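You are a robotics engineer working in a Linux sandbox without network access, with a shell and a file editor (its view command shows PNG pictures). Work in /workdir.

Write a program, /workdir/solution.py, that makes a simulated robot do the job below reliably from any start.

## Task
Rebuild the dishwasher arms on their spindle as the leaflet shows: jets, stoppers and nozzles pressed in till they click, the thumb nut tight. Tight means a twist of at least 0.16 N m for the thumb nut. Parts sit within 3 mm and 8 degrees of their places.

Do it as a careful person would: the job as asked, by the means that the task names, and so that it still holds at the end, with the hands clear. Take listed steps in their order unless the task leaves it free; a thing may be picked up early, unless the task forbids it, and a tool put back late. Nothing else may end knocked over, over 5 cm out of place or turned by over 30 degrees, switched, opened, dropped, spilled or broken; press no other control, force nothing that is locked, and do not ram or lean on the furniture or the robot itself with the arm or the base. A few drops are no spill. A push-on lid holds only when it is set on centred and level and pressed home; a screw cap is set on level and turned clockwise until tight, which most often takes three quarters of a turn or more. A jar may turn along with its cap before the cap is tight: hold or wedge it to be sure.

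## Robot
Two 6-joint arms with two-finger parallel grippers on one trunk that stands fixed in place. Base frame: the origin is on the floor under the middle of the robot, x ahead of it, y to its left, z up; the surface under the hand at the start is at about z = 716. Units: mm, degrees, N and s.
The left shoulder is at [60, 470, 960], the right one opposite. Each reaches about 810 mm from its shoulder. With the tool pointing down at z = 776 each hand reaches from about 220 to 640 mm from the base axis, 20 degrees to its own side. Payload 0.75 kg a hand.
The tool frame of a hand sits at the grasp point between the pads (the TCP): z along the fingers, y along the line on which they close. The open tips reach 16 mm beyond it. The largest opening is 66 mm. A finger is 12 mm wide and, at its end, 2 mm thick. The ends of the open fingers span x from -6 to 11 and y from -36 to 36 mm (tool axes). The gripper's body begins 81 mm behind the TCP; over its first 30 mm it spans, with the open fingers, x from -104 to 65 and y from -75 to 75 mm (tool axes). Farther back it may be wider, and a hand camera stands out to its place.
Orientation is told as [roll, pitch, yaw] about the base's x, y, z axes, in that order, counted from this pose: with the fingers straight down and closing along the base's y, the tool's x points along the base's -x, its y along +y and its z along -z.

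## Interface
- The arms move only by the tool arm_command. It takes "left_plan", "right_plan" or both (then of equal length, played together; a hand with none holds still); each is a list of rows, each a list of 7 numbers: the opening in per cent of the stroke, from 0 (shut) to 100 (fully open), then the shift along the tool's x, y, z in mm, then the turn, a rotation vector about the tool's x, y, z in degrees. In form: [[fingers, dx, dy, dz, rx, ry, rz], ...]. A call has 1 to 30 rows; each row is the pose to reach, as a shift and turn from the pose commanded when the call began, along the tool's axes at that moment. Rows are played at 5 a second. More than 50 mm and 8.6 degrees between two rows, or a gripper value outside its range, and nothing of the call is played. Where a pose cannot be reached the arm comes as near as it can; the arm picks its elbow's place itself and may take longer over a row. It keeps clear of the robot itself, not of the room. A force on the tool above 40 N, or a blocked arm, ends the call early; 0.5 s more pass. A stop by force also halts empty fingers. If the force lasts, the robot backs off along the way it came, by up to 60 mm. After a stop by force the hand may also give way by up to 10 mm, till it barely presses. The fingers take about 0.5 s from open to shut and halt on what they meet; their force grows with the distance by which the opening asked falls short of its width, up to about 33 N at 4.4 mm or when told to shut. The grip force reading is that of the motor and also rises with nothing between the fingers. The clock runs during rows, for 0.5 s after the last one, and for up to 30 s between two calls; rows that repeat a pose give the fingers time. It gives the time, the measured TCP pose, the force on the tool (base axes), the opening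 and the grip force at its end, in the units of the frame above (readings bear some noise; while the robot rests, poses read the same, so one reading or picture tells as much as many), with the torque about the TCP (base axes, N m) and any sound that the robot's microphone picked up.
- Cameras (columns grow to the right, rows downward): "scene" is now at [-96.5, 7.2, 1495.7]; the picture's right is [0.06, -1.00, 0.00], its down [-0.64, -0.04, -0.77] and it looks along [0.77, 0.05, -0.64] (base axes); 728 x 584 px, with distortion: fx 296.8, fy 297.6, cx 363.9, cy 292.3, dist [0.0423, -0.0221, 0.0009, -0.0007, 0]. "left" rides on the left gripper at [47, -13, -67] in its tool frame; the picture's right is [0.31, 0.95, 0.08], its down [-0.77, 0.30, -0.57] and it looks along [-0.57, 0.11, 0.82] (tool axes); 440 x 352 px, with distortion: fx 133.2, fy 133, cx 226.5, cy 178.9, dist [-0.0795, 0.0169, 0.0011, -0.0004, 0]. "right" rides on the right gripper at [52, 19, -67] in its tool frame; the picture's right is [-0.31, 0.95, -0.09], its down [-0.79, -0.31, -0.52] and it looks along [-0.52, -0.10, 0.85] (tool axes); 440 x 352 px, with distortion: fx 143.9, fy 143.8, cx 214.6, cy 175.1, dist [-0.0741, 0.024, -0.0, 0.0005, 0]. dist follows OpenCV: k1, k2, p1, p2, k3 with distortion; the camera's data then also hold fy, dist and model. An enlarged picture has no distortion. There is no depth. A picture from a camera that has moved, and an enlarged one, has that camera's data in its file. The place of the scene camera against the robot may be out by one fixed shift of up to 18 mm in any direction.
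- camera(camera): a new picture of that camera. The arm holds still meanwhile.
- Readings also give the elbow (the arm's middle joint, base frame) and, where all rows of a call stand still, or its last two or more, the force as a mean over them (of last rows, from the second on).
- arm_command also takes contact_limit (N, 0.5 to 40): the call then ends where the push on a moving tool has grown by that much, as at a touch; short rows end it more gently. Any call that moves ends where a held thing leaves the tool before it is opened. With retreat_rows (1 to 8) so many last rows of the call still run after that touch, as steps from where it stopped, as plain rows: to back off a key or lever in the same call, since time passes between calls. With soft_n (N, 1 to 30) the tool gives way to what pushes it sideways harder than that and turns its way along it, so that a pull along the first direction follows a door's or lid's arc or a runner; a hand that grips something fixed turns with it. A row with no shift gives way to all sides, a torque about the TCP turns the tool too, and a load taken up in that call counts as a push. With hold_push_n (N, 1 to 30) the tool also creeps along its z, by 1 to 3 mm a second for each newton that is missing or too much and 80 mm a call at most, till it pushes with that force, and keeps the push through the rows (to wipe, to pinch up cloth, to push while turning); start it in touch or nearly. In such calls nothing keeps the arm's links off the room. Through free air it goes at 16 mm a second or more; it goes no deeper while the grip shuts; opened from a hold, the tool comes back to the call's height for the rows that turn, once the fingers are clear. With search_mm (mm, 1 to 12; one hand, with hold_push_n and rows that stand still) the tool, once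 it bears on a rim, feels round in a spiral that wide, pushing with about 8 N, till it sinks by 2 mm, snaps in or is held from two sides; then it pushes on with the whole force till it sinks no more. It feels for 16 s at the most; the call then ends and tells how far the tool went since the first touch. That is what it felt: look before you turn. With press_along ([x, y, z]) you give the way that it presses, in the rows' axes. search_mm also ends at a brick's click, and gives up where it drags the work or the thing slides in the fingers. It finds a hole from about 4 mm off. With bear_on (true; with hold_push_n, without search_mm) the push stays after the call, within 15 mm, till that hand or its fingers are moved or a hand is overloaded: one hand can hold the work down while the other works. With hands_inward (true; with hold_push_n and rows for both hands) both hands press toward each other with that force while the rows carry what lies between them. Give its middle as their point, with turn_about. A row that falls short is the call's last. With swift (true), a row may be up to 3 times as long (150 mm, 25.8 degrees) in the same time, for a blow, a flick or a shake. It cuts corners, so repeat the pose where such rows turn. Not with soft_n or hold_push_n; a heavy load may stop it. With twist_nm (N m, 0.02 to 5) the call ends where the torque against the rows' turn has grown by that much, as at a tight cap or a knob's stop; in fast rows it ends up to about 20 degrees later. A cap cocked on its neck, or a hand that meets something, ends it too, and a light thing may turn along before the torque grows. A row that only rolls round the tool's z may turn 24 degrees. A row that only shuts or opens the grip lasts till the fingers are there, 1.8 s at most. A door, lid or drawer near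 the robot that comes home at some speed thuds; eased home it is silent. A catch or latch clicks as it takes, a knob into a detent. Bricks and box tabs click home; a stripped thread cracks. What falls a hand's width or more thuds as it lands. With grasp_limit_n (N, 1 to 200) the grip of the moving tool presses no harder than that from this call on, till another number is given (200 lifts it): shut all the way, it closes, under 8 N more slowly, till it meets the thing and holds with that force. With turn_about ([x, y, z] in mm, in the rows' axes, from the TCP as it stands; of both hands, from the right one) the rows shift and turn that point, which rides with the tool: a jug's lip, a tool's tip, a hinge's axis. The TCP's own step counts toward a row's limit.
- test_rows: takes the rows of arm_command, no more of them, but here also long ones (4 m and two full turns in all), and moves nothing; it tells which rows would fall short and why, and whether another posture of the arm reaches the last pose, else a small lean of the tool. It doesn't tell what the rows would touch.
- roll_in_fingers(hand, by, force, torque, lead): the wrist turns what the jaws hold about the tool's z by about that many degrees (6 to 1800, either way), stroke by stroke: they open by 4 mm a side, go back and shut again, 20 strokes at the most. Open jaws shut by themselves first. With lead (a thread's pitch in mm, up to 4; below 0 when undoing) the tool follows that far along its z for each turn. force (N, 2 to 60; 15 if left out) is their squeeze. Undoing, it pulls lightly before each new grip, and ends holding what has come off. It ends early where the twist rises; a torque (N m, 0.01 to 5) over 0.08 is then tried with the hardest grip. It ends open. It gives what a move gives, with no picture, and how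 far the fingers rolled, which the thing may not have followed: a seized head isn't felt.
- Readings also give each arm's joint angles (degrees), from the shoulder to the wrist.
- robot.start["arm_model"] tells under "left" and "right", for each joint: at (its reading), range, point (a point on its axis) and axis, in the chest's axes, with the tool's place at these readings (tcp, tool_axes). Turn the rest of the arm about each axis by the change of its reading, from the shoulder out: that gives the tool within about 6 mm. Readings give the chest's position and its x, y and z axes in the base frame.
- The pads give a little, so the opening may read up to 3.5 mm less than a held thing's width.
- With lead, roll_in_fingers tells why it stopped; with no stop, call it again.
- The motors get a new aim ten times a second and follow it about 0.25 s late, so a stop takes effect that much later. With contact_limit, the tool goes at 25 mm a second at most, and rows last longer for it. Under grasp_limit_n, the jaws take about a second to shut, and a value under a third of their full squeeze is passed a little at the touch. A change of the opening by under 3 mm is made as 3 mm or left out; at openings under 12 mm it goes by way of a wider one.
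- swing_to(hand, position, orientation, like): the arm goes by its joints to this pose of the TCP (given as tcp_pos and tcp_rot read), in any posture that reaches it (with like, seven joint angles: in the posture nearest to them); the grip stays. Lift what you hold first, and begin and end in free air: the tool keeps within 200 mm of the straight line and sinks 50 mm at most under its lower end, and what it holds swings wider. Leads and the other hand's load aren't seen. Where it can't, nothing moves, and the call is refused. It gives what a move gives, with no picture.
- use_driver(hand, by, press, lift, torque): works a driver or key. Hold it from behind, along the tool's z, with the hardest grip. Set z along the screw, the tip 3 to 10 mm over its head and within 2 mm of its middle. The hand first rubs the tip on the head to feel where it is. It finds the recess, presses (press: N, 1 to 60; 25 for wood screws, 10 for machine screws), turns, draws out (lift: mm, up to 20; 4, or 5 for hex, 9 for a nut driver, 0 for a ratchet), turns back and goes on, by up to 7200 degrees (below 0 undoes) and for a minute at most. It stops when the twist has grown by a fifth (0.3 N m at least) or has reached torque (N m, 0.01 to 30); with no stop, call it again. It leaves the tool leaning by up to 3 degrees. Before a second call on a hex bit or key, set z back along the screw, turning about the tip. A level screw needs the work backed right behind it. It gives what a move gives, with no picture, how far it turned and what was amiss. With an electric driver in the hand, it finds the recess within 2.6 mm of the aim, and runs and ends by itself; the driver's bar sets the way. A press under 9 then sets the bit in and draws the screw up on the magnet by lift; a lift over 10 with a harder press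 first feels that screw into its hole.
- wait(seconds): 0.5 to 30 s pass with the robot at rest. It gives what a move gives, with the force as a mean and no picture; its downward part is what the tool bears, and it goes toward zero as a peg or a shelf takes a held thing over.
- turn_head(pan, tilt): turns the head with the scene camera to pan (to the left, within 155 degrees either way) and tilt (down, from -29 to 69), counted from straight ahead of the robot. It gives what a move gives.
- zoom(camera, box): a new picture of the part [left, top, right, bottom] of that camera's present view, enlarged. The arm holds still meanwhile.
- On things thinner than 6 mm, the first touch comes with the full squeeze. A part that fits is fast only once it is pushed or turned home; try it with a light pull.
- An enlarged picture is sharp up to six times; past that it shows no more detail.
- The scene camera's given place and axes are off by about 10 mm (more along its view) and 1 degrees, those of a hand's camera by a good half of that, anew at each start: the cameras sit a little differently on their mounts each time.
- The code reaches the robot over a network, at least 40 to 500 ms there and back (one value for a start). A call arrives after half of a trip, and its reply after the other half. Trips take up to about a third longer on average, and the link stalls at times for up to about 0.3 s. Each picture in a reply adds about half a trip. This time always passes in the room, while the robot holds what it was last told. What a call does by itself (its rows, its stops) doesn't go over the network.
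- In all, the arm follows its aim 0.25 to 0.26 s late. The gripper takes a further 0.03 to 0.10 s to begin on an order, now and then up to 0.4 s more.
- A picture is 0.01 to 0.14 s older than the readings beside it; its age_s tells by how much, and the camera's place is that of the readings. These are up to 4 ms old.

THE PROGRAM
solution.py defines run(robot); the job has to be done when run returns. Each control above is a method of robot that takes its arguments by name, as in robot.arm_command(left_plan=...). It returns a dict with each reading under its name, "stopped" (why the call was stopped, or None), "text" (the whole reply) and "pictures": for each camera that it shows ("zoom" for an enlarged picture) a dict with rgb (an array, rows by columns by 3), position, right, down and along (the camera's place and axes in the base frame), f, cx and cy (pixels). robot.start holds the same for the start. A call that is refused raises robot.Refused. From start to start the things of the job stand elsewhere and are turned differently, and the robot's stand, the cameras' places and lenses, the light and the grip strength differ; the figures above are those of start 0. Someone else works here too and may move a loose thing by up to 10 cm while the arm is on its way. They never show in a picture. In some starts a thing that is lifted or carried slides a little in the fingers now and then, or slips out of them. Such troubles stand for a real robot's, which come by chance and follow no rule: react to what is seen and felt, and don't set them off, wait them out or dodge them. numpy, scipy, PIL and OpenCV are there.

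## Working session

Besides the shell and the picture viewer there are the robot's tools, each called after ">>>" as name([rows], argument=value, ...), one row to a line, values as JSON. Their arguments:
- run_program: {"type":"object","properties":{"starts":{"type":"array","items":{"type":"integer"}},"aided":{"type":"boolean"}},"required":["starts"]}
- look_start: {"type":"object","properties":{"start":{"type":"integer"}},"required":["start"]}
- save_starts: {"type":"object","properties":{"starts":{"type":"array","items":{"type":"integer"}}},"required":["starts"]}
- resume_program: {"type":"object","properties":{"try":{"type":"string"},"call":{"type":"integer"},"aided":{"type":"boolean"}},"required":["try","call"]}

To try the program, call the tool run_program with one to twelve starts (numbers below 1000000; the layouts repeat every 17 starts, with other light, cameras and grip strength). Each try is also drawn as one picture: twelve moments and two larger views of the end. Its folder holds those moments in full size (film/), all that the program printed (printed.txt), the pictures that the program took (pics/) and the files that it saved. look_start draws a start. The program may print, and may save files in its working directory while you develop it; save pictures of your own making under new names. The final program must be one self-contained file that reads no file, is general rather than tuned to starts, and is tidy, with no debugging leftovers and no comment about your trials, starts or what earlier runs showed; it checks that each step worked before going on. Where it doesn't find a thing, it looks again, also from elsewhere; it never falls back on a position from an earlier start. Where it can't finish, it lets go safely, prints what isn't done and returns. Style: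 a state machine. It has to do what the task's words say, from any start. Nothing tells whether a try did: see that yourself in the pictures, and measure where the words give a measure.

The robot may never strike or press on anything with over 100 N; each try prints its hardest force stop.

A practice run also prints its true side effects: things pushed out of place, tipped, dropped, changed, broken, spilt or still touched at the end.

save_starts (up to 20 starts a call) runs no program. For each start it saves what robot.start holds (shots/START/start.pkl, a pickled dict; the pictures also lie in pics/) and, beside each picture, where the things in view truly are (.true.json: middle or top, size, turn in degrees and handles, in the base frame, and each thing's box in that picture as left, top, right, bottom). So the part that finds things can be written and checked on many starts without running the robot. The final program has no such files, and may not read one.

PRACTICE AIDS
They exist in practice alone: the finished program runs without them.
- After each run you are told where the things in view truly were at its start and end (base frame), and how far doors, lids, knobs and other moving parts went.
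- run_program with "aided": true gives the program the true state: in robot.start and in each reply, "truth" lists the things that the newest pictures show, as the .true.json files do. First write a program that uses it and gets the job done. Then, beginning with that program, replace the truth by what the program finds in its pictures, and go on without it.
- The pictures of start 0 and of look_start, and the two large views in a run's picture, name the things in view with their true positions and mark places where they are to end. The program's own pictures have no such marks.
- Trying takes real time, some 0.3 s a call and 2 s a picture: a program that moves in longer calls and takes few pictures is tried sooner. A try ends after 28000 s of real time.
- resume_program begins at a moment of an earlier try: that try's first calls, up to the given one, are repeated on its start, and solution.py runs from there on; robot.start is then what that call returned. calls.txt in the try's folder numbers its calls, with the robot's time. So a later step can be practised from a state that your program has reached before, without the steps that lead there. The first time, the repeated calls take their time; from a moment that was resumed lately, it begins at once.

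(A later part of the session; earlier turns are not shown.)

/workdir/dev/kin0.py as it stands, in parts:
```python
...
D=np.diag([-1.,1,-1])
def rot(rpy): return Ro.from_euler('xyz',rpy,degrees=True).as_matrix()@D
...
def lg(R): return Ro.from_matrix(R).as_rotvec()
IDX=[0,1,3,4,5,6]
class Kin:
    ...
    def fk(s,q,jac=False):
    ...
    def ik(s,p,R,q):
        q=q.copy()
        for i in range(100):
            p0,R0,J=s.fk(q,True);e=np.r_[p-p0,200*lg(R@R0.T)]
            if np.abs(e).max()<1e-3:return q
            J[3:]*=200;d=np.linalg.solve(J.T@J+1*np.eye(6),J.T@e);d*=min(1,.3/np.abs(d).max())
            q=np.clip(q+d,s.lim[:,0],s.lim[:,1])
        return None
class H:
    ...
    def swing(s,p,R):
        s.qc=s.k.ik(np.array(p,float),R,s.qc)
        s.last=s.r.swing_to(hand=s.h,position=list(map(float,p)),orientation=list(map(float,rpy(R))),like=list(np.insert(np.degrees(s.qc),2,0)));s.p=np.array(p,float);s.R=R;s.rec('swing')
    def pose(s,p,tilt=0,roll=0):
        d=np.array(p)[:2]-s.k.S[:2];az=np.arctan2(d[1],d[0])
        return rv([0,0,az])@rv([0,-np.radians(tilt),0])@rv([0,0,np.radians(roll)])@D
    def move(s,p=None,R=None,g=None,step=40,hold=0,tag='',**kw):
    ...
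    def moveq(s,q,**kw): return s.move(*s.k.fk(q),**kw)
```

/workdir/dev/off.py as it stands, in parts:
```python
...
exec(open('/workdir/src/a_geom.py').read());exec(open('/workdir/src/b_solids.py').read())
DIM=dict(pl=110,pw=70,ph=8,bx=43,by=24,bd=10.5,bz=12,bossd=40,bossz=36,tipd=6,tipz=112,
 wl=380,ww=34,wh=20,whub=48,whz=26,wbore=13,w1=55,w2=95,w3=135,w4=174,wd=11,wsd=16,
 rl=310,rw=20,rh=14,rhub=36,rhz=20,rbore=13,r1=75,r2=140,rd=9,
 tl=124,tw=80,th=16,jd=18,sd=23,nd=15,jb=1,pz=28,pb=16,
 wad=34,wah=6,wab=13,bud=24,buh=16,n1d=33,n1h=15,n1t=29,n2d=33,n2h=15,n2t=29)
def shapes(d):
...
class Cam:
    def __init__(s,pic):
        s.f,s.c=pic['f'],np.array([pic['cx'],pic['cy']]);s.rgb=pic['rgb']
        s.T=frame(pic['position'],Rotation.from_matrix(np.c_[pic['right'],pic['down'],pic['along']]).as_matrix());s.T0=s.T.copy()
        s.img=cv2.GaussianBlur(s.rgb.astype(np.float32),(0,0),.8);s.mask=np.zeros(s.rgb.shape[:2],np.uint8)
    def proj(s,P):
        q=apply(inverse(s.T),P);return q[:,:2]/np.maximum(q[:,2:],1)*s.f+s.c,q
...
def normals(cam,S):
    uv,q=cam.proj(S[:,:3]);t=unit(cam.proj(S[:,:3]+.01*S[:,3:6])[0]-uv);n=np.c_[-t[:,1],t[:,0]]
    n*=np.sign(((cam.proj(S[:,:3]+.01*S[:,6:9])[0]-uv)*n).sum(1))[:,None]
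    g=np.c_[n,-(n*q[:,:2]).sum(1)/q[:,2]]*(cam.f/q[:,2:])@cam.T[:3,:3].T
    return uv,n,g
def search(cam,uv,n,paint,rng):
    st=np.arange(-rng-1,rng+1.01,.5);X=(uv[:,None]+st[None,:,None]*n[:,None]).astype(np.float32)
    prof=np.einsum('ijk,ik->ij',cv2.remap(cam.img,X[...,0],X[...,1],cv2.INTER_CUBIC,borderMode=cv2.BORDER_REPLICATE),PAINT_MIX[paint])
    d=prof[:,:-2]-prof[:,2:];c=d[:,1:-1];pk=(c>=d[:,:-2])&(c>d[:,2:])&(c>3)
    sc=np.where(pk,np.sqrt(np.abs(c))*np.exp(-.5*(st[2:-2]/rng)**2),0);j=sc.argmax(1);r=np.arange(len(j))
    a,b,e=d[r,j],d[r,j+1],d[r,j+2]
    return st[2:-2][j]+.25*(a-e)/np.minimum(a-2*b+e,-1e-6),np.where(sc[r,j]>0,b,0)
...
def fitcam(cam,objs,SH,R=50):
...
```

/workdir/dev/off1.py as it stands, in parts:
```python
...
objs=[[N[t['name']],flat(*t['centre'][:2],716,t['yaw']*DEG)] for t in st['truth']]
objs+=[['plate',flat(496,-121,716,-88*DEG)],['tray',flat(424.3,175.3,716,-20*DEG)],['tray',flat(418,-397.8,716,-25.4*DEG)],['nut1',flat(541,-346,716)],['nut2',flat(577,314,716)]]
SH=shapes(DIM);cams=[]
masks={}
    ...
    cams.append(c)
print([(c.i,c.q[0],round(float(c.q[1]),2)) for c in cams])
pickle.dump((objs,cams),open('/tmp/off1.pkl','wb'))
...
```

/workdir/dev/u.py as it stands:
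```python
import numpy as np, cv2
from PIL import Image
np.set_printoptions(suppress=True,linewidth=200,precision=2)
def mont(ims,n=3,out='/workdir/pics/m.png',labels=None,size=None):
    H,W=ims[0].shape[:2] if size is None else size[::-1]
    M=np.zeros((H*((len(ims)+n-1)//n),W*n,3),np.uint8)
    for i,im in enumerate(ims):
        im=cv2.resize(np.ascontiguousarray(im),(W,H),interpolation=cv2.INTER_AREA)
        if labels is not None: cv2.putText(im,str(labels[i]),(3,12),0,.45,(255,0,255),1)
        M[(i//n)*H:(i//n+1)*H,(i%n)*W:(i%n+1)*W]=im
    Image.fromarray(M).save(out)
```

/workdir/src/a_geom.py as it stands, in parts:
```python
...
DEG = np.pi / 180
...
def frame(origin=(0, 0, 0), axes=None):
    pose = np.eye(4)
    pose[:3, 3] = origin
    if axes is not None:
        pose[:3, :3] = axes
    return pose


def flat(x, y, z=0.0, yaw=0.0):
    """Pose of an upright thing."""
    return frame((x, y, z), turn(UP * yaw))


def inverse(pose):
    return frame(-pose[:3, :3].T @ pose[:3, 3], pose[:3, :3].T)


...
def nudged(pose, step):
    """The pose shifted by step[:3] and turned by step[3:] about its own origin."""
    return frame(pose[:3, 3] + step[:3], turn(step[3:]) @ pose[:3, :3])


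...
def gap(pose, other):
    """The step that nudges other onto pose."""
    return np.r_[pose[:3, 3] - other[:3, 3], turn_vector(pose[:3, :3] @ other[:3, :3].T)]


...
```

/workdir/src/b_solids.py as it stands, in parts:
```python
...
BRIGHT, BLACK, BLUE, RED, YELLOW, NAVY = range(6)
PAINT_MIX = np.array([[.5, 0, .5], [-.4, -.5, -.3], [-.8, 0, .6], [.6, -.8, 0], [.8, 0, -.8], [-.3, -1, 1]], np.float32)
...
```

```bash
cd /workdir/dev; python3 - <<'EOF'
s=open('off.py').read()
s=s.replace("s.mask=np.zeros(s.rgb.shape[:2],np.uint8)","s.mask=np.zeros(s.rgb.shape[:2],np.uint8);s.lin=cv2.GaussianBlur((s.rgb.astype(np.float32)/255)**2.2,(0,0),.8)")
s=s.replace("prof=np.einsum('ijk,ik->ij',cv2.remap(cam.img,X[...,0],X[...,1],cv2.INTER_CUBIC,borderMode=cv2.BORDER_REPLICATE),PAINT_MIX[paint])\n    d=prof[:,:-2]-prof[:,2:];",
"pr=cv2.remap(cam.lin,X[...,0],X[...,1],cv2.INTER_CUBIC,borderMode=cv2.BORDER_REPLICATE);prof=np.einsum('ijk,ik->ij',pr,PAINT_MIX[paint])*116/(pr.mean((1,2))[:,None]+.003)**.55\n    d=prof[:,:-2]-prof[:,2:];")
s=s.replace("bd=10.5","bd=9").replace("bossz=36","bossz=35").replace("rh=14","rh=16").replace("tl=124","tl=126").replace("n1d=33","n1d=31").replace("n2d=33","n2d=31").replace("wsd=16","wsd=17").replace("jb=1,","jb=1.5,")
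open('off.py','w').write(s)
s=open('off1.py').read()
s=s.replace("flat(496,-121,716,-88*DEG)","flat(496.5,-120.5,716,-87.2*DEG)").replace("flat(541,-346,716)","flat(542.2,-344.6,716)").replace("flat(577,314,716)","flat(572.5,312.3,716)")
s=s.replace("SH=shapes(DIM)","objs[1][1]=flat(577.8,-94.8,716,-98.5*DEG);objs[3][1]=flat(654.8,-118.9,716,-95.6*DEG);SH=shapes(DIM)").replace("print([(c.i,c.q[0],round(float(c.q[1]),2)) for c in cams])","print([(c.i,c.q[0],round(float(c.q[1]),2)) for c in cams if c.q[1]<.8])")
open('off1.py','w').write(s)
EOF
python3 off1.py; python3 off2.py | tail -3 | cut -c1-1000 | head -2
cat > off3.py <<'EOF'
from off import *
import kin0
st,log,shots=pickle.load(open('/workdir/runs/006_start0/log.pkl','rb'))
objs,cams,d=pickle.load(open('/tmp/off2.pkl','rb'));SH=shapes(d)
for c in cams:
    if c.tag=='poseZ':continue
    q=fitcam(c,objs,SH,0);g=gap(c.T,c.T0)
    if q[1]<.8:continue
    if c.h=='scene':print('scene',g[:3],g[3:]/DEG);continue
    K=kin0.Kin(st,c.h);r=c.log['r'];qq=np.radians(r[c.h+'_joint angles'])[kin0.IDX];p,R,J=K.fk(qq,True)
    Jc=J.copy();Jc[:3]=np.cross(K.ax,c.T0[:3,3]-K.pt).T
    if c.tag=='pose' and c.h=='right' or c.tag=='ramp':print(c.i,c.h[0],c.tag,np.degrees(qq).round(0).astype(int),g[:3].round(1),(g[3:]/DEG).round(1),'dq',np.degrees(np.linalg.solve(Jc,g)),np.degrees(qq-c.log['qc']).round(1) if c.tag!='pose' else '')
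EOF
python3 off3.py
```

```text
[(20, 308, 0.78), (24, 305, 0.79), (30, 229, 0.79), (32, 306, 0.78), (33, 94, 0.72), (34, 94, 0.68), (36, 130, 0.68), (37, 232, 0.4), (40, 453, 0.79), (48, 322, 0.76), (50, 483, 0.79), (73, 320, 0.41), (74, 187, 0.45), (127, 323, 0.78), (129, 248, 0.76), (131, 227, 0.75), (133, 221, 0.76), (139, 418, 0.76), (140, 52, 0.65), (141, 107, 0.46), (142, 66, 0.71), (143, 132, 0.48), (144, 91, 0.7), (145, 55, 0.6)]
8 0.921 [0.45 0.52 0.55 0.55 0.66]
{'pl': 108.93, 'pw': 69.44, 'ph': 6.88, 'bx': 42.99, 'by': 24.02, 'bd': 8.88, 'bz': 12.46, 'bossd': 39.19, 'bossz': 35.09, 'tipd': 5.79, 'tipz': 112.59, 'wl': 379.95, 'ww': 33.69, 'wh': 20.27, 'whub': 47.08, 'whz': 25.69, 'wbore': 13.57, 'w1': 55.01, 'w2': 95.02, 'w3': 135.08, 'w4': 174.12, 'wd': 11.85, 'wsd': 17.49, 'rl': 309.96, 'rw': 19.71, 'rh': 16.54, 'rhub': 35.57, 'rhz': 19.84, 'rbore': 13.43, 'r1': 75.04, 'r2': 140.07, 'rd': 9.19, 'tl': 125.82, 'tw': 79.79, 'th': 15.76, 'jd': 18.02, 'sd': 23.0, 'nd': 15.06, 'jb': 1.49, 'pz': 28.06, 'pb': 15.85, 'wad': 33.14, 'wah': 6.01, 'wab': 13.02, 'bud': 23.99, 'buh': 15.87, 'n1d': 29.58, 'n1h': 15.64, 'n1t': 29.16, 'n2d': 31.93, 'n2h': 13.55, 'n2t': 29.31} [ 0.26 -0.21 -0.13  0.08  0.2   0.77]
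scene [-4.12 11.36 -8.09] [-0.42  0.44  0.66]
scene [-3.83 12.68 -7.25] [-0.52  0.48  0.66]
scene [-1.45  9.11 -5.29] [-0.16  0.59  0.53]
scene [-5.56 10.46 -8.96] [-0.37  0.37  0.65]
19 r pose [ 12  22 118   0  42   0] [2.7 2.2 8.3] [ 2.8  1.3 -4.8] dq [-1.58 -0.6  -0.83  4.63  2.09 -0.33] 
21 r pose [ 12  15 132   0  15   0] [ 1.2 -1.2  6.8] [ 2.5  1.2 -5. ] dq [-1.74 -0.96 -0.27  6.3   1.89 -2.14] 
23 r pose [ 12  29 105   0  62   0] [3.4 2.1 8.5] [ 3.4  1.1 -4.6] dq [-1.75 -0.44 -0.91  4.78  1.77 -0.48] 
27 r pose [ 11  23 116   0  43  59] [ 7.5 -2.3  9.3] [ 2.9  0.7 -4.6] dq [-1.84 -0.58 -0.75  4.48  1.48 -0.57] 
29 r pose [  11   23  117    0   43 -120] [-3.  -7.6  3.4] [ 2.5  2.  -4.8] dq [-2.03 -0.46 -0.96  4.24  2.86 -0.46] 
31 r pose [ 11  23 117   0  43   0] [2.7 1.8 8.2] [ 3.   1.2 -4.8] dq [-1.7  -0.61 -0.75  4.81  1.98 -0.54] 
35 r pose [ 15  35 108   0  15  -1] [ 2.4 -4.3  9.6] [ 3.3  3.4 -5.3] dq [-2.1  -0.63 -1.21  9.65  4.2  -4.81] 
37 r pose [16 31 83  0 68  0] [ 0.3 -1.6  9.5] [ 4.3  1.3 -3.1] dq [-1.81 -0.82 -0.21  4.94  1.13 -0.68] 
39 r pose [39 41 63  0 77  0] [ 0.9 -3.5  9.9] [ 3.4  3.1 -2.4] dq [-1.72 -0.84 -0.04  4.68  1.2  -0.5 ] 
41 r pose [39 30 93  0 34  0] [ 0.3 -5.   7.7] [ 2.9  2.7 -3.5] dq [-1.76 -1.18  0.66  5.3   0.85 -1.26] 
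43 r pose [ 39  35  77   0  59 -60] [-1.9 -7.5  4.9] [ 2.9  3.4 -2.8] dq [-1.87 -1.01  0.31  4.86  1.55 -0.88] 
45 r pose [39 35 77  0 59 60] [ 5.3 -3.5 10.7] [ 2.9  2.4 -2.9] dq [-1.65 -0.71 -0.18  4.13  0.93 -0.27] 
47 r pose [ 39  34  82   0  51 110] [ 8.1 -7.2  9.2] [ 2.3  2.3 -3.3] dq [-1.64 -0.61 -0.42  3.56  1.38  0.09] 
49 r pose [39 34 83  0 51 30] [ 2.7 -3.  10.2] [ 3.   2.6 -3.2] dq [-1.64 -0.98  0.24  4.54  0.83 -0.48] 
51 r pose [27 38 72  0 61 30] [ 2.5 -3.3 11. ] [ 3.7  2.  -2.8] dq [-1.67 -0.8  -0.1   4.62  1.   -0.51] 
53 r pose [27 44 74  0 52 30] [ 3.5 -3.7 10.5] [ 3.5  2.  -3.3] dq [-1.69 -0.88  0.11  4.67  0.91 -0.6 ] 
55 r pose [25 44 76  0 35  0] [-0.  -6.   7.6] [ 3.7  1.9 -3.4] dq [-1.72 -1.25  1.08  5.4   0.32 -1.26] 
57 r pose [27 36 77  0 55  0] [-0.1 -3.8  9.2] [ 3.8  2.3 -2.9] dq [-1.77 -1.01  0.28  5.03  1.01 -0.87] 
59 r pose [36 45 59  0 52 20] [ 1.1 -5.8 10.2] [ 3.4  2.8 -2.4] dq [-1.62 -1.29  0.96  4.73  0.59 -0.49] 
61 r pose [44 46 63  0 44  0] [ 0.2 -7.3  7.8] [ 2.9  3.2 -2.5] dq [-1.65 -1.6   1.77  4.97  0.15 -0.84] 
63 r pose [44 52 64  0 30  0] [ 1.4 -8.9  6.8] [ 2.7  3.1 -3. ] dq [-1.65 -1.72  2.25  5.17 -0.19 -1.06] 
65 r pose [47 36 80  0 42  0] [ 0.8 -6.1  7.9] [ 2.6  3.3 -3. ] dq [-1.76 -1.31  1.04  5.09  0.58 -1.08] 
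67 r pose [59 48 59  0 40  0] [ 2.  -7.9  6.8] [ 1.7  3.9 -2.3] dq [-1.56 -1.68  2.1   4.83  0.12 -0.74] 
69 r pose [60 56 54  0 36  0] [ 2.9 -8.5  6.5] [ 1.6  3.9 -2.6] dq [-1.59 -1.92  2.76  4.91 -0.31 -0.82] 
71 r pose [59 48 57  0 42  0] [ 1.9 -7.8  7.1] [ 1.7  3.9 -2.3] dq [-1.55 -1.71  2.1   4.75  0.16 -0.65] 
73 r pose [ 27  13 107   0  62   0] [-0.7 -1.   9. ] [ 3.9  2.  -3.4] dq [-2.09 -1.08 -0.03  5.04  1.1  -1.22] 
75 r ramp [ 12  20 116   0  45   0] [2.2 1.6 7.9] [ 3.2  1.1 -4.6] dq [-1.71 -0.61 -0.64  4.76  1.74 -0.53] [-0.2 -0.2  0.6 -0.  -0.1 -0.3]
76 r ramp [ 12  20 116   1  46   1] [2.7 1.8 8.3] [ 3.2  1.2 -4.6] dq [-1.71 -0.58 -0.74  4.76  1.85 -0.51] [-0.1 -0.   0.7  0.1  0.1 -0.2]
77 r ramp [ 13  21 115   2  46   1] [2.9 1.7 8.4] [ 3.1  1.2 -4.6] dq [-1.73 -0.59 -0.72  4.71  1.79 -0.5 ] [-0.3  0.1  0.6  0.1  0.2 -0.4]
78 r ramp [ 13  21 115   2  47   2] [2.7 0.8 8.3] [ 3.4  1.1 -4.6] dq [-1.92 -0.68 -0.51  4.99  1.56 -0.93] [-0.1 -0.   0.8  0.1  0.1 -0.1]
79 r ramp [ 13  21 115   2  46   1] [2.9 1.4 8.5] [ 3.2  1.3 -4.6] dq [-1.79 -0.61 -0.71  4.8   1.83 -0.63] [ 0.2  0.6  0.2  0.2  0.2 -0.1]
80 r ramp [ 12  21 115   1  46   1] [2.9 1.9 8.3] [ 3.1  1.2 -4.7] dq [-1.66 -0.58 -0.74  4.67  1.84 -0.37] [0.  1.1 0.  0.4 0.3 0. ]
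81 r ramp [ 12  21 116   0  45   1] [2.7 1.9 8.1] [ 3.1  1.2 -4.7] dq [-1.69 -0.58 -0.73  4.78  1.82 -0.52] [ 0.2  1.6  0.  -0.1  0.1  0.3]
82 r ramp [ 12  21 116   0  45   0] [2.6 1.8 8.1] [ 3.1  1.2 -4.7] dq [-1.73 -0.58 -0.74  4.81  1.84 -0.57] [ 0.2  2.  -0.3  0.1  0.5  0.1]
83 r ramp [ 11  21 117   0  44   0] [2.5 1.9 7.7] [ 3.1  1.2 -4.7] dq [-1.7  -0.53 -0.77  4.86  1.87 -0.57] [ 0.1  2.  -0.2 -0.   0.3  0.1]
84 r ramp [ 10  20 117  -1  44  -1] [2.2 1.8 7.8] [ 3.2  1.1 -4.7] dq [-1.75 -0.59 -0.71  4.99  1.82 -0.73] [ 0.   1.9 -0.1  0.1  0.5 -0.2]
85 r ramp [ 10  20 118  -1  44  -1] [2.4 1.9 7.9] [ 3.1  1.1 -4.7] dq [-1.69 -0.56 -0.81  4.86  1.96 -0.57] [ 0.1  2.1 -0.3  0.2  0.5  0.2]
86 r ramp [  9  19 118  -2  43  -2] [2.  1.6 7.7] [ 3.3  1.1 -4.7] dq [-1.76 -0.62 -0.71  5.05  1.84 -0.85] [ 0.   2.1 -0.3  0.3  0.4 -0.3]
87 r ramp [ 10  19 118  -1  43  -2] [2.2 1.9 7.8] [ 3.2  1.2 -4.7] dq [-1.69 -0.55 -0.82  4.93  1.98 -0.67] [-0.3  1.6  0.2  0.1 -0.  -0.4]
88 r ramp [ 10  19 118  -1  43  -1] [2.2 1.8 7.9] [ 3.2  1.2 -4.7] dq [-1.72 -0.59 -0.75  4.94  1.92 -0.71] [-0.4  1.1  0.7 -0.1 -0.4 -0.3]
89 r ramp [ 11  19 118   0  44  -1] [2.3 1.9 8.1] [ 3.2  1.2 -4.7] dq [-1.69 -0.59 -0.77  4.87  1.95 -0.6 ] [-0.3  0.6  0.7  0.1 -0.2 -0.4]
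90 r ramp [ 11  20 117   0  44   0] [2.2 1.9 8.1] [ 3.1  1.2 -4.6] dq [-1.65 -0.62 -0.69  4.71  1.86 -0.41] [-0.4  0.3  0.5  0.1 -0.  -0.3]
```

```bash
cd /workdir/dev; cat > off4.py <<'EOF'
from off import *
import kin0
from scipy.optimize import least_squares
st,log,shots=pickle.load(open('/workdir/runs/006_start0/log.pkl','rb'))
objs,cams,d=pickle.load(open('/tmp/off2.pkl','rb'));SH=shapes(d)
for c in cams:c.q=fitcam(c,objs,SH,0)
def grav(K,q):
    p,R,J=K.fk(q,True);pt,ax=K.pt,K.ax
    ms=[(1,.8,pt[1]+.65*(pt[2]-pt[1])),(2,.32,pt[2]+.35*(pt[4]-pt[2])),(3,.41,pt[2]+.83*(pt[4]-pt[2])),(4,.12,pt[4]+R[:,2]*45),(5,.75,pt[4]+R[:,2]*105)]
    return np.array([sum(m*9.81e-3*np.cross(ax[j],x-pt[j])[2]*-1 for l,m,x in ms if l>=j) for j in range(6)])
for h in('right','left'):
    K=kin0.Kin(st,h);D=[]
    for c in cams:
        if c.h!=h or c.q[1]<.78 or c.q[0]<190 or c.tag=='poseZ':continue
        r=c.log['r'];q=np.radians(r[h+'_joint angles'])[kin0.IDX];Tt=frame(r[h+'_tcp_pos'],kin0.rot(r[h+'_tcp_rot']))
        D.append([c,q,inverse(Tt)@c.T0])
    X0=frame(np.mean([x[2][:3,3] for x in D],0),Rotation.from_matrix([x[2][:3,:3] for x in D]).mean().as_matrix())
    print(h,'mount',X0[:3,3],np.std([gap(x[2],X0) for x in D],0)*[1,1,1,57,57,57])
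    for x in D:
        T=x[0].T0@inverse(X0);q=K.ik(T[:3,3],T[:3,:3],x[1]);x.append(q-x[1]);x[1]=q;x[2]=grav(K,q)
    print(' q from picture vs read',np.degrees(np.std([x[3] for x in D],0)))
    for name,use in(('off',[]),('off+flex',[0]),('off+flex+scale',[0,1]),('off+flex+lash',[0,2]),('off+flex+gravlash',[0,3]),('all',[0,1,2,3])):
        def res(v,raw=False):
            o=[];X=nudged(X0,v[:6]*[1,1,1,DEG,DEG,DEG])
            for c,q,g,_ in D:
                F=[g,q-np.array([.5,.6,1.5,0,.8,0]),np.tanh((c.log['qc']-q)/DEG*10+[0,6,4,0,0,0]),np.tanh(g/.05)]
                qq=q+DEG*(v[6:12]+sum(F[u]*v[12+6*i:18+6*i] for i,u in enumerate(use)))
                T=frame(*K.fk(qq));e=gap(c.T,T@X)
                if raw:o.append(gap(c.T@inverse(X),T)*[1,1,1,57.3,57.3,57.3]);continue
                o.append(np.linalg.cholesky(np.linalg.inv(c.cov*.1+np.diag([.05**2]*3+[(.02*DEG)**2]*3))).T@e)
            return np.array(o) if raw else np.r_[np.ravel(o),v/5]
        s=least_squares(res,np.zeros(12+6*len(use)),loss='soft_l1');R=res(s.x,True)
        print(' ',name,round(s.cost),'rms',R.std(0),'\n     X',s.x[:6],'off',s.x[6:12],*s.x[12:].reshape(-1,6))
    print(' grav',D[0][2],D[12][2])
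EOF
python3 off4.py
```

```text
right mount [ 52.94  19.93 -67.16] [0.17 0.14 0.15 0.03 0.03 0.03]
 q from picture vs read [0.03 0.04 0.04 0.03 0.03 0.04]
  off 688 rms [0.78 0.66 0.62 0.17 0.12 0.11] 
     X [ 0.74  0.68 -5.64 -0.62 -0.36 -0.21] off [-1.66  0.32 -0.71  4.08  1.28  0.15]
  off+flex 477 rms [0.53 0.43 0.33 0.17 0.14 0.1 ] 
     X [ 0.99  0.86 -7.13 -0.64 -0.37 -0.26] off [-1.68  1.25 -1.1   4.07  1.03  0.18] [ 0.   -0.11  0.15  2.66  0.64 -0.21]
  off+flex+scale 315 rms [0.26 0.49 0.27 0.16 0.1  0.06] 
     X [ 0.96  1.29 -6.85 -0.49 -0.33 -0.58] off [-1.78  2.55 -0.89  4.26  0.98  0.25] [-0.   -0.3   0.17 -2.54 -0.08  0.03] [ 0.22  1.01 -0.36 -2.44 -0.26 -0.03]
  off+flex+lash 473 rms [0.52 0.44 0.33 0.17 0.14 0.1 ] 
     X [ 1.01  0.88 -7.24 -0.64 -0.38 -0.27] off [-1.68  1.31 -1.12  4.08  1.02  0.18] [ 0.   -0.12  0.16  2.64  0.64 -0.2 ] [ 0.01  0.01 -0.   -0.   -0.    0.  ]
  off+flex+gravlash 447 rms [0.43 0.43 0.34 0.17 0.14 0.11] 
     X [ 0.95  0.85 -7.05 -0.62 -0.39 -0.24] off [-1.66  0.67 -0.66  4.06  1.03  0.19] [-0.   -0.13  0.22  0.52  0.97 -0.2 ] [-0.    0.67 -0.66  0.11 -0.14 -6.76]
  all 291 rms [0.24 0.48 0.23 0.16 0.11 0.05] 
     X [ 0.99  1.3  -7.44 -0.46 -0.36 -0.59] off [-1.79  1.27 -0.46  4.3   0.89  0.23] [ 0.   -0.28  0.16  0.54  0.56 -0.  ] [ 0.22  0.92 -0.28 -9.09 -0.03 -0.03] [-0.   -0.01 -0.01 -0.01  0.   -0.  ] [-0.    1.27 -0.46 -1.03 -0.12  0.02]
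 grav [ 0.    5.99  2.52  0.   -0.02 -0.  ] [0.   8.18 3.66 0.   0.17 0.  ]
left mount [ 47.1  -13.34 -65.29] [0.16 0.2  0.17 0.02 0.04 0.02]
 q from picture vs read [0.03 0.05 0.07 0.02 0.03 0.04]
  off 318 rms [0.99 0.63 0.7  0.27 0.18 0.09] 
     X [-1.99  2.62  5.57 -0.53 -0.62 -0.64] off [-0.71 -0.63  1.36  2.94 -2.07 -0.85]
  off+flex 249 rms [0.81 0.52 0.74 0.12 0.14 0.07] 
     X [-2.8   2.71  4.97 -0.55 -0.26 -0.59] off [-0.69  0.37  0.23  2.96 -2.82 -0.83] [-0.   -0.15  0.54 -1.12 -0.27  0.52]
  off+flex+scale 107 rms [0.3  0.28 0.37 0.12 0.17 0.08] 
     X [-2.6   2.45  6.5  -0.69 -0.31 -0.45] off [-0.82  3.87  0.65  3.07 -2.47 -0.82] [-0.   -0.63  0.39 -0.84 -0.67  0.57] [ 0.33  2.14 -0.95 -0.16 -0.56  0.01]
  off+flex+lash 214 rms [0.81 0.43 0.75 0.09 0.15 0.07] 
     X [-2.78  2.61  5.93 -0.64 -0.28 -0.51] off [-0.73  0.22  0.5   3.06 -2.71 -0.85] [-0.   -0.14  0.47 -0.99 -0.18  0.42] [-0.    0.01 -0.09 -0.02 -0.01 -0.07]
  off+flex+gravlash 243 rms [0.8  0.51 0.72 0.11 0.15 0.07] 
     X [-2.8   2.62  4.87 -0.61 -0.26 -0.56] off [-0.7   0.19  0.13  2.99 -2.85 -0.79] [-0.   -0.15  0.52 -0.03  0.03  0.25] [ 0.    0.19  0.13 -0.31 -0.07 33.1 ]
  all 96 rms [0.28 0.25 0.37 0.13 0.18 0.06] 
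     X [-2.6   2.37  6.29 -0.72 -0.32 -0.47] off [-0.82  2.02  0.25  3.02 -2.5  -0.79] [-0.   -0.64  0.44 -0.1  -0.7   0.25] [ 0.37  2.3  -0.84  5.47 -0.44  0.01] [-0.   -0.   -0.    0.1   0.01 -0.02] [ 0.    2.02  0.25 -1.6   0.03 27.38]
 grav [ 0.    7.74  3.32  0.   -0.04  0.  ] [ 0.   10.34  4.33 -0.    0.46 -0.  ]
```

```bash
cd /workdir/dev; cat > off5.py <<'EOF'
from off import *
import kin0
st,log,shots=pickle.load(open('/workdir/runs/006_start0/log.pkl','rb'))
XE=dict(right=[.96,1.2,-6.9,-.5,-.35,-.5],left=[-2.6,2.45,6.2,-.69,-.31,-.45])
ims=[];lab=[]
for s in shots:
    if s['tag'] not in('fingerM','fingerF'):continue
    h=s['h'];r=log[s['i']]['r'];w=r[h+'_gripper_width'];c=Cam(s['pic'])
    Tt=frame(r[h+'_tcp_pos'],kin0.rot(r[h+'_tcp_rot']));c.T=nudged(inverse(Tt)@c.T,np.array(XE[h])*[1,1,1,DEG,DEG,DEG])
    if s['tag']=='fingerM' and w>60:
      for sg in(-1,1):
        x,z=np.meshgrid(np.arange(-20,35,.125),np.arange(-24,20,.125))
        uv,_=c.proj(np.c_[x.ravel(),np.full(x.size,sg*w/2),z.ravel()]);uv=uv.reshape(*x.shape,2).astype(np.float32)
        im=cv2.remap(c.rgb,uv[...,0],uv[...,1],cv2.INTER_CUBIC);im=((im/255)**.55*255).astype(np.uint8)
        for a in range(-20,35,5):im[::3,(a+20)*8]=(255,0,0) if a==0 else 255
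        for a in range(-20,20,5):im[(a+24)*8,::3]=(255,0,0) if a==0 else 255
        ims.append(im);lab.append(f'{h} {sg}')
    if s['tag']=='fingerF' and h=='right' and w<60: ims.append(((c.rgb/255)**.55*255).astype(np.uint8));lab.append(w)
mont(ims,4,labels=lab)
EOF
python3 off5.py
```

```text
(no output)
```

View /workdir/pics/m.png

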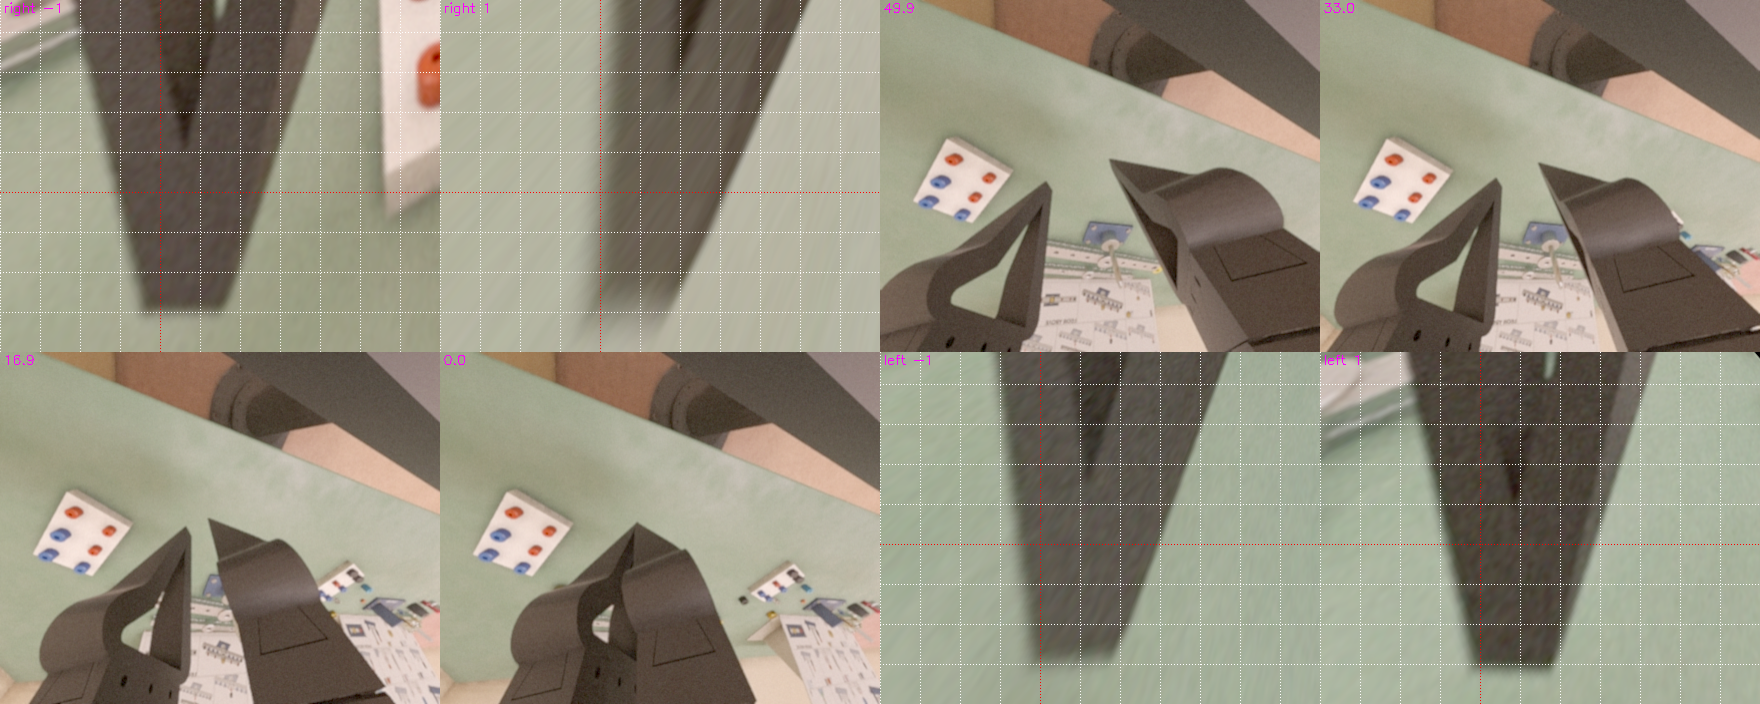

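```bash
cd /workdir/dev; cat > off6.py <<'EOF'
from off import *
import kin0
from scipy.optimize import least_squares
st,log,shots=pickle.load(open('/workdir/runs/006_start0/log.pkl','rb'))
XE=dict(right=[.96,1.2,-6.9,-.5,-.35,-.5],left=[-2.6,2.45,6.2,-.69,-.31,-.45])
U=np.array([1,1,1,DEG,DEG,DEG]);C=[];X0={}
for s in shots:
    if s['tag'] not in('fingerM','fingerZ'):continue
    h=s['h'];r=log[s['i']]['r'];c=Cam(s['pic']);c.w=r[h+'_gripper_width'];c.h=h;c.tag=s['tag']
    X0.setdefault(h,[]).append(inverse(frame(r[h+'_tcp_pos'],kin0.rot(r[h+'_tcp_rot'])))@c.T);C.append(c)
X0={h:frame(np.mean(v,0)[:3,3],Rotation.from_matrix(np.array(v)[:,:3,:3]).mean().as_matrix()) for h,v in X0.items()}
def edges(p,w,ycam):
    hw,yi,ky,sb,t0,sf,stt=p;o=[];zt=16
    for sg in(-1,1):
        def line(a,d,n,t):
            a=np.array(a,float);a[1]+=w/2;M=np.array([1,sg,1]);o.append(np.c_[(a+t[:,None]*np.array(d))*M,np.tile(np.array(d)*M,(len(t),1)),np.tile(np.array(n)*M,(len(t),1)),np.full(len(t),BLACK)])
        if w/2-sg*ycam>6:
            line([2.5-hw,yi,zt],[-sb,ky,-1],[-1,0,0],np.arange(2,40,1.))
            line([2.5,yi,zt],[1,0,0],[0,0,1],np.arange(-3.5,3.6,.5))
        line([2.5+hw,yi+t0,zt],[sf,stt,-1],[1,1,0],np.arange(2,30,1.))
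    return np.vstack(o)
v=np.r_[5,0,0,.22,.5,.22,.4,XE['right'],XE['left']];v0=v.copy()
def setc(v):
    for c in C:c.T=nudged(X0[c.h],(v[7:13] if c.h=='right' else v[13:])*U)
for rng in(14,10,6,4,3,2,2):
    setc(v);M=[]
    for c in C:
        S=edges(v[:7],c.w,X0[c.h][1,3]);uv,n,g=normals(c,S);e,s=search(c,uv,n,S[:,9].astype(int),rng);M.append((uv+e[:,None]*n,n,s>15))
    def res(v):
        setc(v);return np.r_[np.concatenate([((c.proj(edges(v[:7],c.w,X0[c.h][1,3])[:,:3])[0]-t)*n).sum(1)[ok] for c,(t,n,ok) in zip(C,M)]),(v-v0)[7:]*np.tile([.1,.1,.1,8,8,8],2)]
    s=least_squares(res,v,loss='cauchy',f_scale=rng/5);v=s.x
print(np.round(v[:7],3).tolist(),v[7:13],v[13:],np.median(abs(s.fun)),len(s.fun),[c.w for c in C[::2]])
ims=[]
WEDGE=[(x,y,z) for z,xs,ys in((16.5,(-3,8),(-.3,2)),(-30,(-13.5,18.5),(0,20)),(-58,(-20,18),(0,28))) for x in xs for y in ys]
BULGE=[(x,y,z) for z,xs,ys in((-22,(0,17),(0,19)),(-30,(0,24),(0,22)),(-38,(0,27),(0,26)),(-50,(0,27),(0,30)),(-62,(-20,22),(0,36))) for x in xs for y in ys]
for c in C:
    if c.tag!='fingerM' or 40<c.w<60 or c.w<5:continue
    im=cv2.resize(((c.rgb/255)**.6*255).astype(np.uint8),None,fx=2,fy=2);S=edges(v[:7],c.w,X0[c.h][1,3])
    for p in c.proj(S[:,:3])[0]:cv2.circle(im,tuple(((p+.5)*32-8).astype(int)),20,(0,255,0),-1,cv2.LINE_AA,4)
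    for sg in(-1,1):
        for Hh in(WEDGE,BULGE):
            P=(np.array(Hh)+[0,c.w/2,0])*[1,sg,1];cv2.polylines(im,[cv2.convexHull((c.proj(P)[0]*2).astype(np.int32))],True,(255,0,0),1)
    ims.append(im)
mont(ims,3,size=(560,447))
EOF
python3 off6.py
```

```text
[4.96, -0.074, 0.098, 0.354, 1.947, 0.202, 0.44] [ 0.32  2.13 -6.05 -0.41 -0.38  0.28] [-3.64  3.34  6.5  -0.49 -0.23  0.12] 0.1350499167079564 1996 [66.0, 49.9, 33.0, 16.9, 0.0, 66.0, 49.9, 33.0, 16.9, 0.0]
```

View /workdir/pics/m.png

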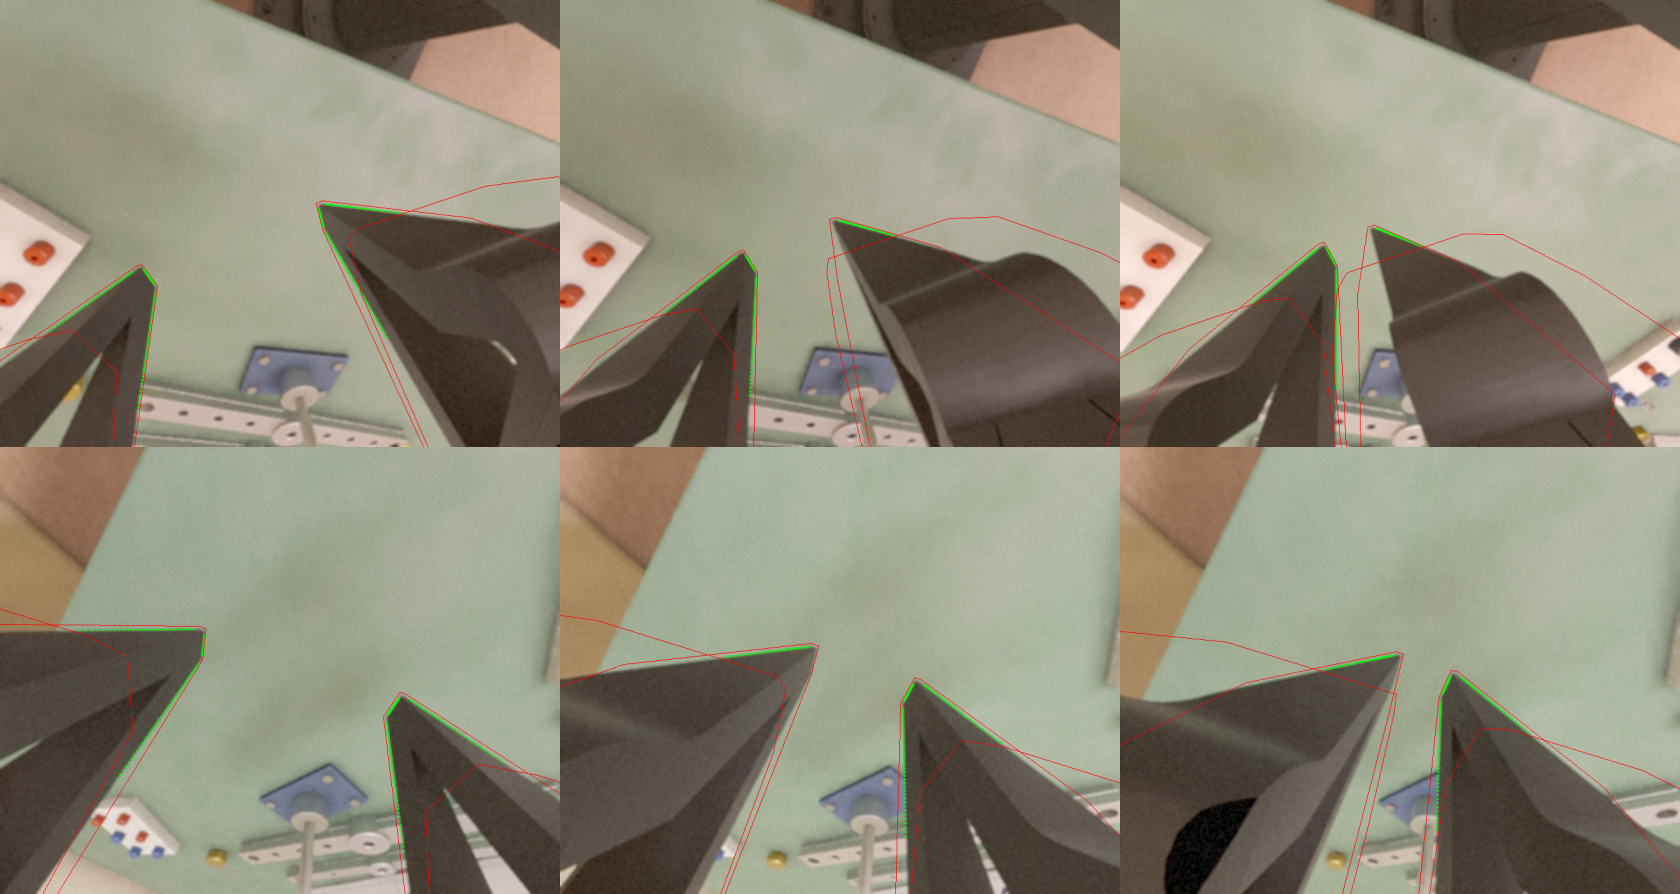

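```bash
cd /workdir; cat dev/kin0.py - > solution.py <<'EOF'
def run(robot):
    log=[];rng=np.random.default_rng(0)
    L=H(robot,'left',log);A=H(robot,'right',log)
    L.swing([300,480,1050],rot([0,0,0]))
    A.swing([300,-480,1050],rot([0,0,0]))
    p=[450,-200,860]
    A.move(p,A.pose(p,0),tag='big')
    for j in range(5):
        for sg in (1,-1):
            u=np.eye(6)[j]*sg
            A.moveq(A.qc+np.radians(3.2 if j==1 else 1.6)*u,tag=f'pre{j}{sg}')
            for k in range(16): A.moveq(A.qc+np.radians(.05)*u,tag=f'fine{j}{sg}')
    for hold in (0,3):
      for step in (10,2):
        for rep in range(4):
            A.move(np.add(p,[0,0,40]),A.pose(p,0),tag='up')
            A.move(np.add(p,[0,0,10]),tag='up')
            A.move(p,step=step,hold=hold,tag=f'rep{hold}_{step}')
    for k in range(24): A.move(np.add(p,[0,0,-.5*(k+1)]),tag='desc')
    pickle.dump((({k:v for k,v in robot.start.items() if k!='pictures'}),log),open('log.pkl','wb'))
EOF
cat > dev/an2.py <<'EOF'
import sys;sys.path.insert(0,'/workdir/dev')
from kin0 import *
import itertools
np.set_printoptions(suppress=True,linewidth=220,precision=2)
st,log=pickle.load(open(sys.argv[1]+'/log.pkl','rb'));h='right';k=Kin(st,h)
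def est(r):
    q=np.radians(r[h+'_joint angles'])[IDX];p,R,J=k.fk(q,True);W=np.r_[[1/.05]*3,[1/np.radians(.04)]*3]
    e=np.r_[r[h+'_tcp_pos']-p,lg(rot(r[h+'_tcp_rot'])@R.T)]*W;J=J*W[:,None]
    return q+np.linalg.solve(J.T@J+np.eye(6)/np.radians(.04)**2,J.T@e)
for tag,g in itertools.groupby([e for e in log if e['h']==h and e['tag']!='up'],lambda e:e['tag'].replace('pre','fine')):
    g=list(g);Q=np.degrees([est(e['r']) for e in g]);E=Q-np.degrees([e['qc'] for e in g])
    if tag.startswith('fine'):
        j=int(tag[4]);print(tag,'e0 %.2f'%E[0,j],(Q[:,j]-Q[0,j])[1:],'others',np.ptp(np.delete(Q,j,1),axis=0))
    if tag.startswith('rep'):print(tag,[list(map(float,(np.array(e['r'][h+'_tcp_pos'])-e['p']).round(1))) for e in g],E.mean(0))
    if tag=='desc':print(np.array([np.array(e['r'][h+'_tcp_pos'])-e['p'] for e in g]).T.round(1));print(E.T)
EOF
```

```text
(no output)
```

>>> run_program(starts=[0], aided=true)

```text
start 0: the program ran to its end; ended at 207 s after 245 calls; force stops 0; side effects: none; picture: runs/007_start0/film.png
truly, at the start (base frame, mm): thrust washer middle [644.0, 125.0, 719.0], turned -57.0 degrees; wash arm middle [578.0, -95.0, 729.0], turned -99.0 degrees; spacer bush middle [511.0, 129.0, 724.0], turned -75.0 degrees; rinse arm middle [655.0, -119.0, 726.0], turned -96.0 degrees; wash jet middle [449.0, -437.0, 733.0], turned -52.0 degrees; wash jet middle [468.0, -397.0, 733.0], turned 75.0 degrees; wash jet middle [409.0, -418.0, 733.0], turned 62.0 degrees; wash jet middle [432.0, 196.0, 733.0], turned -122.0 degrees; wash jet middle [459.0, 139.0, 733.0], turned -38.0 degrees; wash jet middle [474.0, 181.0, 733.0], turned -157.0 degrees; clean-out stopper middle [375.0, 170.0, 733.0], turned 126.0 degrees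; clean-out stopper middle [389.0, 211.0, 733.0], turned -65.0 degrees; rinse nozzle middle [368.0, -398.0, 733.0], turned 20.0 degrees; rinse nozzle middle [387.0, -359.0, 733.0], turned -50.0 degrees; rinse nozzle middle [417.0, 155.0, 733.0], turned -90.0 degrees; rinse nozzle middle [427.0, -378.0, 733.0], turned -61.0 degrees
truly, at the end (base frame, mm): thrust washer middle [644.0, 125.0, 719.0], turned -57.0 degrees; wash arm middle [578.0, -95.0, 729.0], turned -99.0 degrees; spacer bush middle [511.0, 129.0, 724.0], turned -75.0 degrees; rinse arm middle [655.0, -119.0, 726.0], turned -96.0 degrees; wash jet middle [449.0, -437.0, 733.0], turned -52.0 degrees; wash jet middle [468.0, -397.0, 733.0], turned 75.0 degrees; wash jet middle [409.0, -418.0, 733.0], turned 62.0 degrees; wash jet middle [432.0, 196.0, 733.0], turned -122.0 degrees; wash jet middle [459.0, 139.0, 733.0], turned -38.0 degrees; wash jet middle [474.0, 181.0, 733.0], turned -157.0 degrees; clean-out stopper middle [375.0, 170.0, 733.0], turned 126.0 degrees; clean-out stopper middle [389.0, 211.0, 733.0], turned -65.0 degrees; rinse nozzle middle [368.0, -398.0, 733.0], turned 20.0 degrees; rinse nozzle middle [387.0, -359.0, 733.0], turned -50.0 degrees; rinse nozzle middle [417.0, 155.0, 733.0], turned -90.0 degrees; rinse nozzle middle [427.0, -378.0, 733.0], turned -61.0 degrees
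```

```bash
cd /workdir; d=$(ls -d runs/* | tail -1); python3 dev/an2.py $d
```

```text
fine01 e0 -0.31 [0.11 0.11 0.22 0.32 0.4  0.48 0.55 0.55 0.62 0.62 0.69 0.73 0.73 0.8  0.8  0.89] others [0.07 0.06 0.1  0.21 0.26]
fine0-1 e0 0.10 [-0.   -0.1  -0.11 -0.11 -0.19 -0.3  -0.33 -0.41 -0.42 -0.5  -0.5  -0.5  -0.5  -0.61 -0.67 -0.75] others [0.06 0.04 0.06 0.13 0.22]
fine11 e0 0.04 [0.13 0.13 0.16 0.19 0.2  0.47 0.47 0.56 0.56 0.56 0.56 0.54 0.91 0.92 1.04 1.05] others [0.03 0.12 0.13 0.5  0.44]
fine1-1 e0 2.82 [-0.02 -0.14 -0.15 -0.64 -0.65 -0.65 -0.79 -0.79 -0.81 -0.81 -0.81 -0.97 -1.03 -1.04 -1.24 -1.24] others [0.03 0.12 0.01 0.21 0.01]
fine21 e0 -0.25 [0.06 0.34 0.34 0.61 0.64 0.66 0.66 0.66 0.66 0.93 0.93 1.11 1.1  1.1  1.1  1.1 ] others [0.03 0.19 0.21 0.27 0.03]
fine2-1 e0 0.78 [-0.18 -0.18 -0.18 -0.33 -0.46 -0.46 -0.46 -0.46 -0.46 -0.63 -0.63 -0.68 -0.98 -0.98 -0.96 -0.98] others [0.03 0.04 0.03 0.26 0.06]
fine31 e0 -0.28 [0.19 0.19 0.19 0.19 0.19 0.2  0.2  0.21 0.24 0.81 0.86 0.86 0.86 0.86 0.86 0.86] others [0.06 0.06 0.15 0.12 0.1 ]
fine3-1 e0 0.23 [-0.07 -0.07 -0.07 -0.07 -0.45 -0.45 -0.45 -0.45 -0.45 -0.45 -0.45 -0.64 -0.81 -0.81 -0.81 -0.81] others [0.01 0.03 0.04 0.02 0.21]
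fine41 e0 -0.34 [0.09 0.09 0.09 0.09 0.31 0.31 0.31 0.5  0.5  0.5  0.5  0.49 0.49 0.49 1.   1.19] others [0.05 0.06 0.1  0.21 0.03]
fine4-1 e0 0.74 [-0.   -0.96 -1.   -1.   -1.   -1.   -1.   -1.   -1.   -1.16 -1.16 -1.16 -1.16 -1.16 -1.16 -1.16] others [0.02 0.01 0.02 0.   0.1 ]
rep0_10 [[-1.0, -0.1, -1.2], [-0.1, 0.5, -2.4], [-1.0, 0.2, -0.7], [-0.6, 0.3, -0.9]] [ 0.06  0.4  -0.42  0.01  0.61  0.05]
rep0_2 [[-0.7, 0.2, -2.0], [-0.9, -0.1, -1.6], [-0.8, -0.2, -1.7], [-0.2, 0.3, -1.9]] [ 0.04  0.42 -0.36  0.01  0.52  0.02]
rep3_10 [[-0.8, -0.6, -1.4], [-0.8, -0.3, -2.1], [-0.3, -0.3, -1.1], [-0.3, 0.0, -1.9]] [ 0.    0.37 -0.3   0.01  0.49 -0.03]
rep3_2 [[-0.3, -0.4, -1.6], [-1.0, 0.0, -0.8], [-0.4, 0.4, -1.7], [-1.1, -0.3, -1.9]] [ 0.03  0.39 -0.36  0.02  0.57 -0.  ]
[[-1.1 -1.  -1.1 -1.1 -0.7 -0.7 -0.7 -0.7 -0.7 -0.8 -0.8 -0.6 -0.6 -0.3 -0.3 -0.1 -0.1 -0.6 -0.6 -0.5 -0.5 -0.5 -0.3 -0.3]
 [-0.3  0.   0.   0.   0.   0.  -0.1 -0.1 -0.1  0.   0.   0.2  0.2  0.2  0.3  0.3  0.3  0.1  0.1  0.2  0.3  0.3  0.3  0.3]
 [-1.4 -1.3 -1.8 -1.3 -1.7 -1.4 -2.5 -2.4 -2.  -2.  -1.6 -1.9 -1.4 -1.3 -1.8 -2.  -1.5 -1.9 -1.4 -1.6 -2.3 -1.9 -2.  -1.6]]
[[ 0.04  0.06  0.07  0.07  0.05  0.05  0.04  0.04  0.04  0.05  0.05  0.06  0.06  0.04  0.05  0.04  0.04  0.05  0.05  0.05  0.06  0.06  0.05  0.05]
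 [ 0.33  0.33  0.38  0.34  0.42  0.4   0.55  0.51  0.44  0.43  0.4   0.46  0.42  0.44  0.5   0.54  0.5   0.45  0.4   0.42  0.52  0.49  0.5   0.45]
 [-0.28 -0.29 -0.29 -0.32 -0.37 -0.4  -0.43 -0.39 -0.34 -0.33 -0.36 -0.41 -0.44 -0.49 -0.5  -0.53 -0.56 -0.39 -0.41 -0.39 -0.43 -0.45 -0.47 -0.46]
 [ 0.    0.01  0.01  0.01  0.    0.    0.    0.    0.    0.01  0.01  0.01  0.01  0.    0.01  0.    0.    0.01  0.01  0.01  0.01  0.01  0.01  0.01]
 [ 0.6   0.55  0.53  0.6   0.56  0.62  0.6   0.56  0.52  0.51  0.58  0.55  0.62  0.62  0.59  0.57  0.64  0.52  0.59  0.51  0.5   0.56  0.52  0.54]
 [ 0.04  0.05  0.05  0.05  0.04  0.04  0.04  0.04  0.04  0.05  0.05  0.05  0.05  0.04  0.04  0.04  0.04  0.04  0.04  0.05  0.05  0.05  0.04  0.04]]
```

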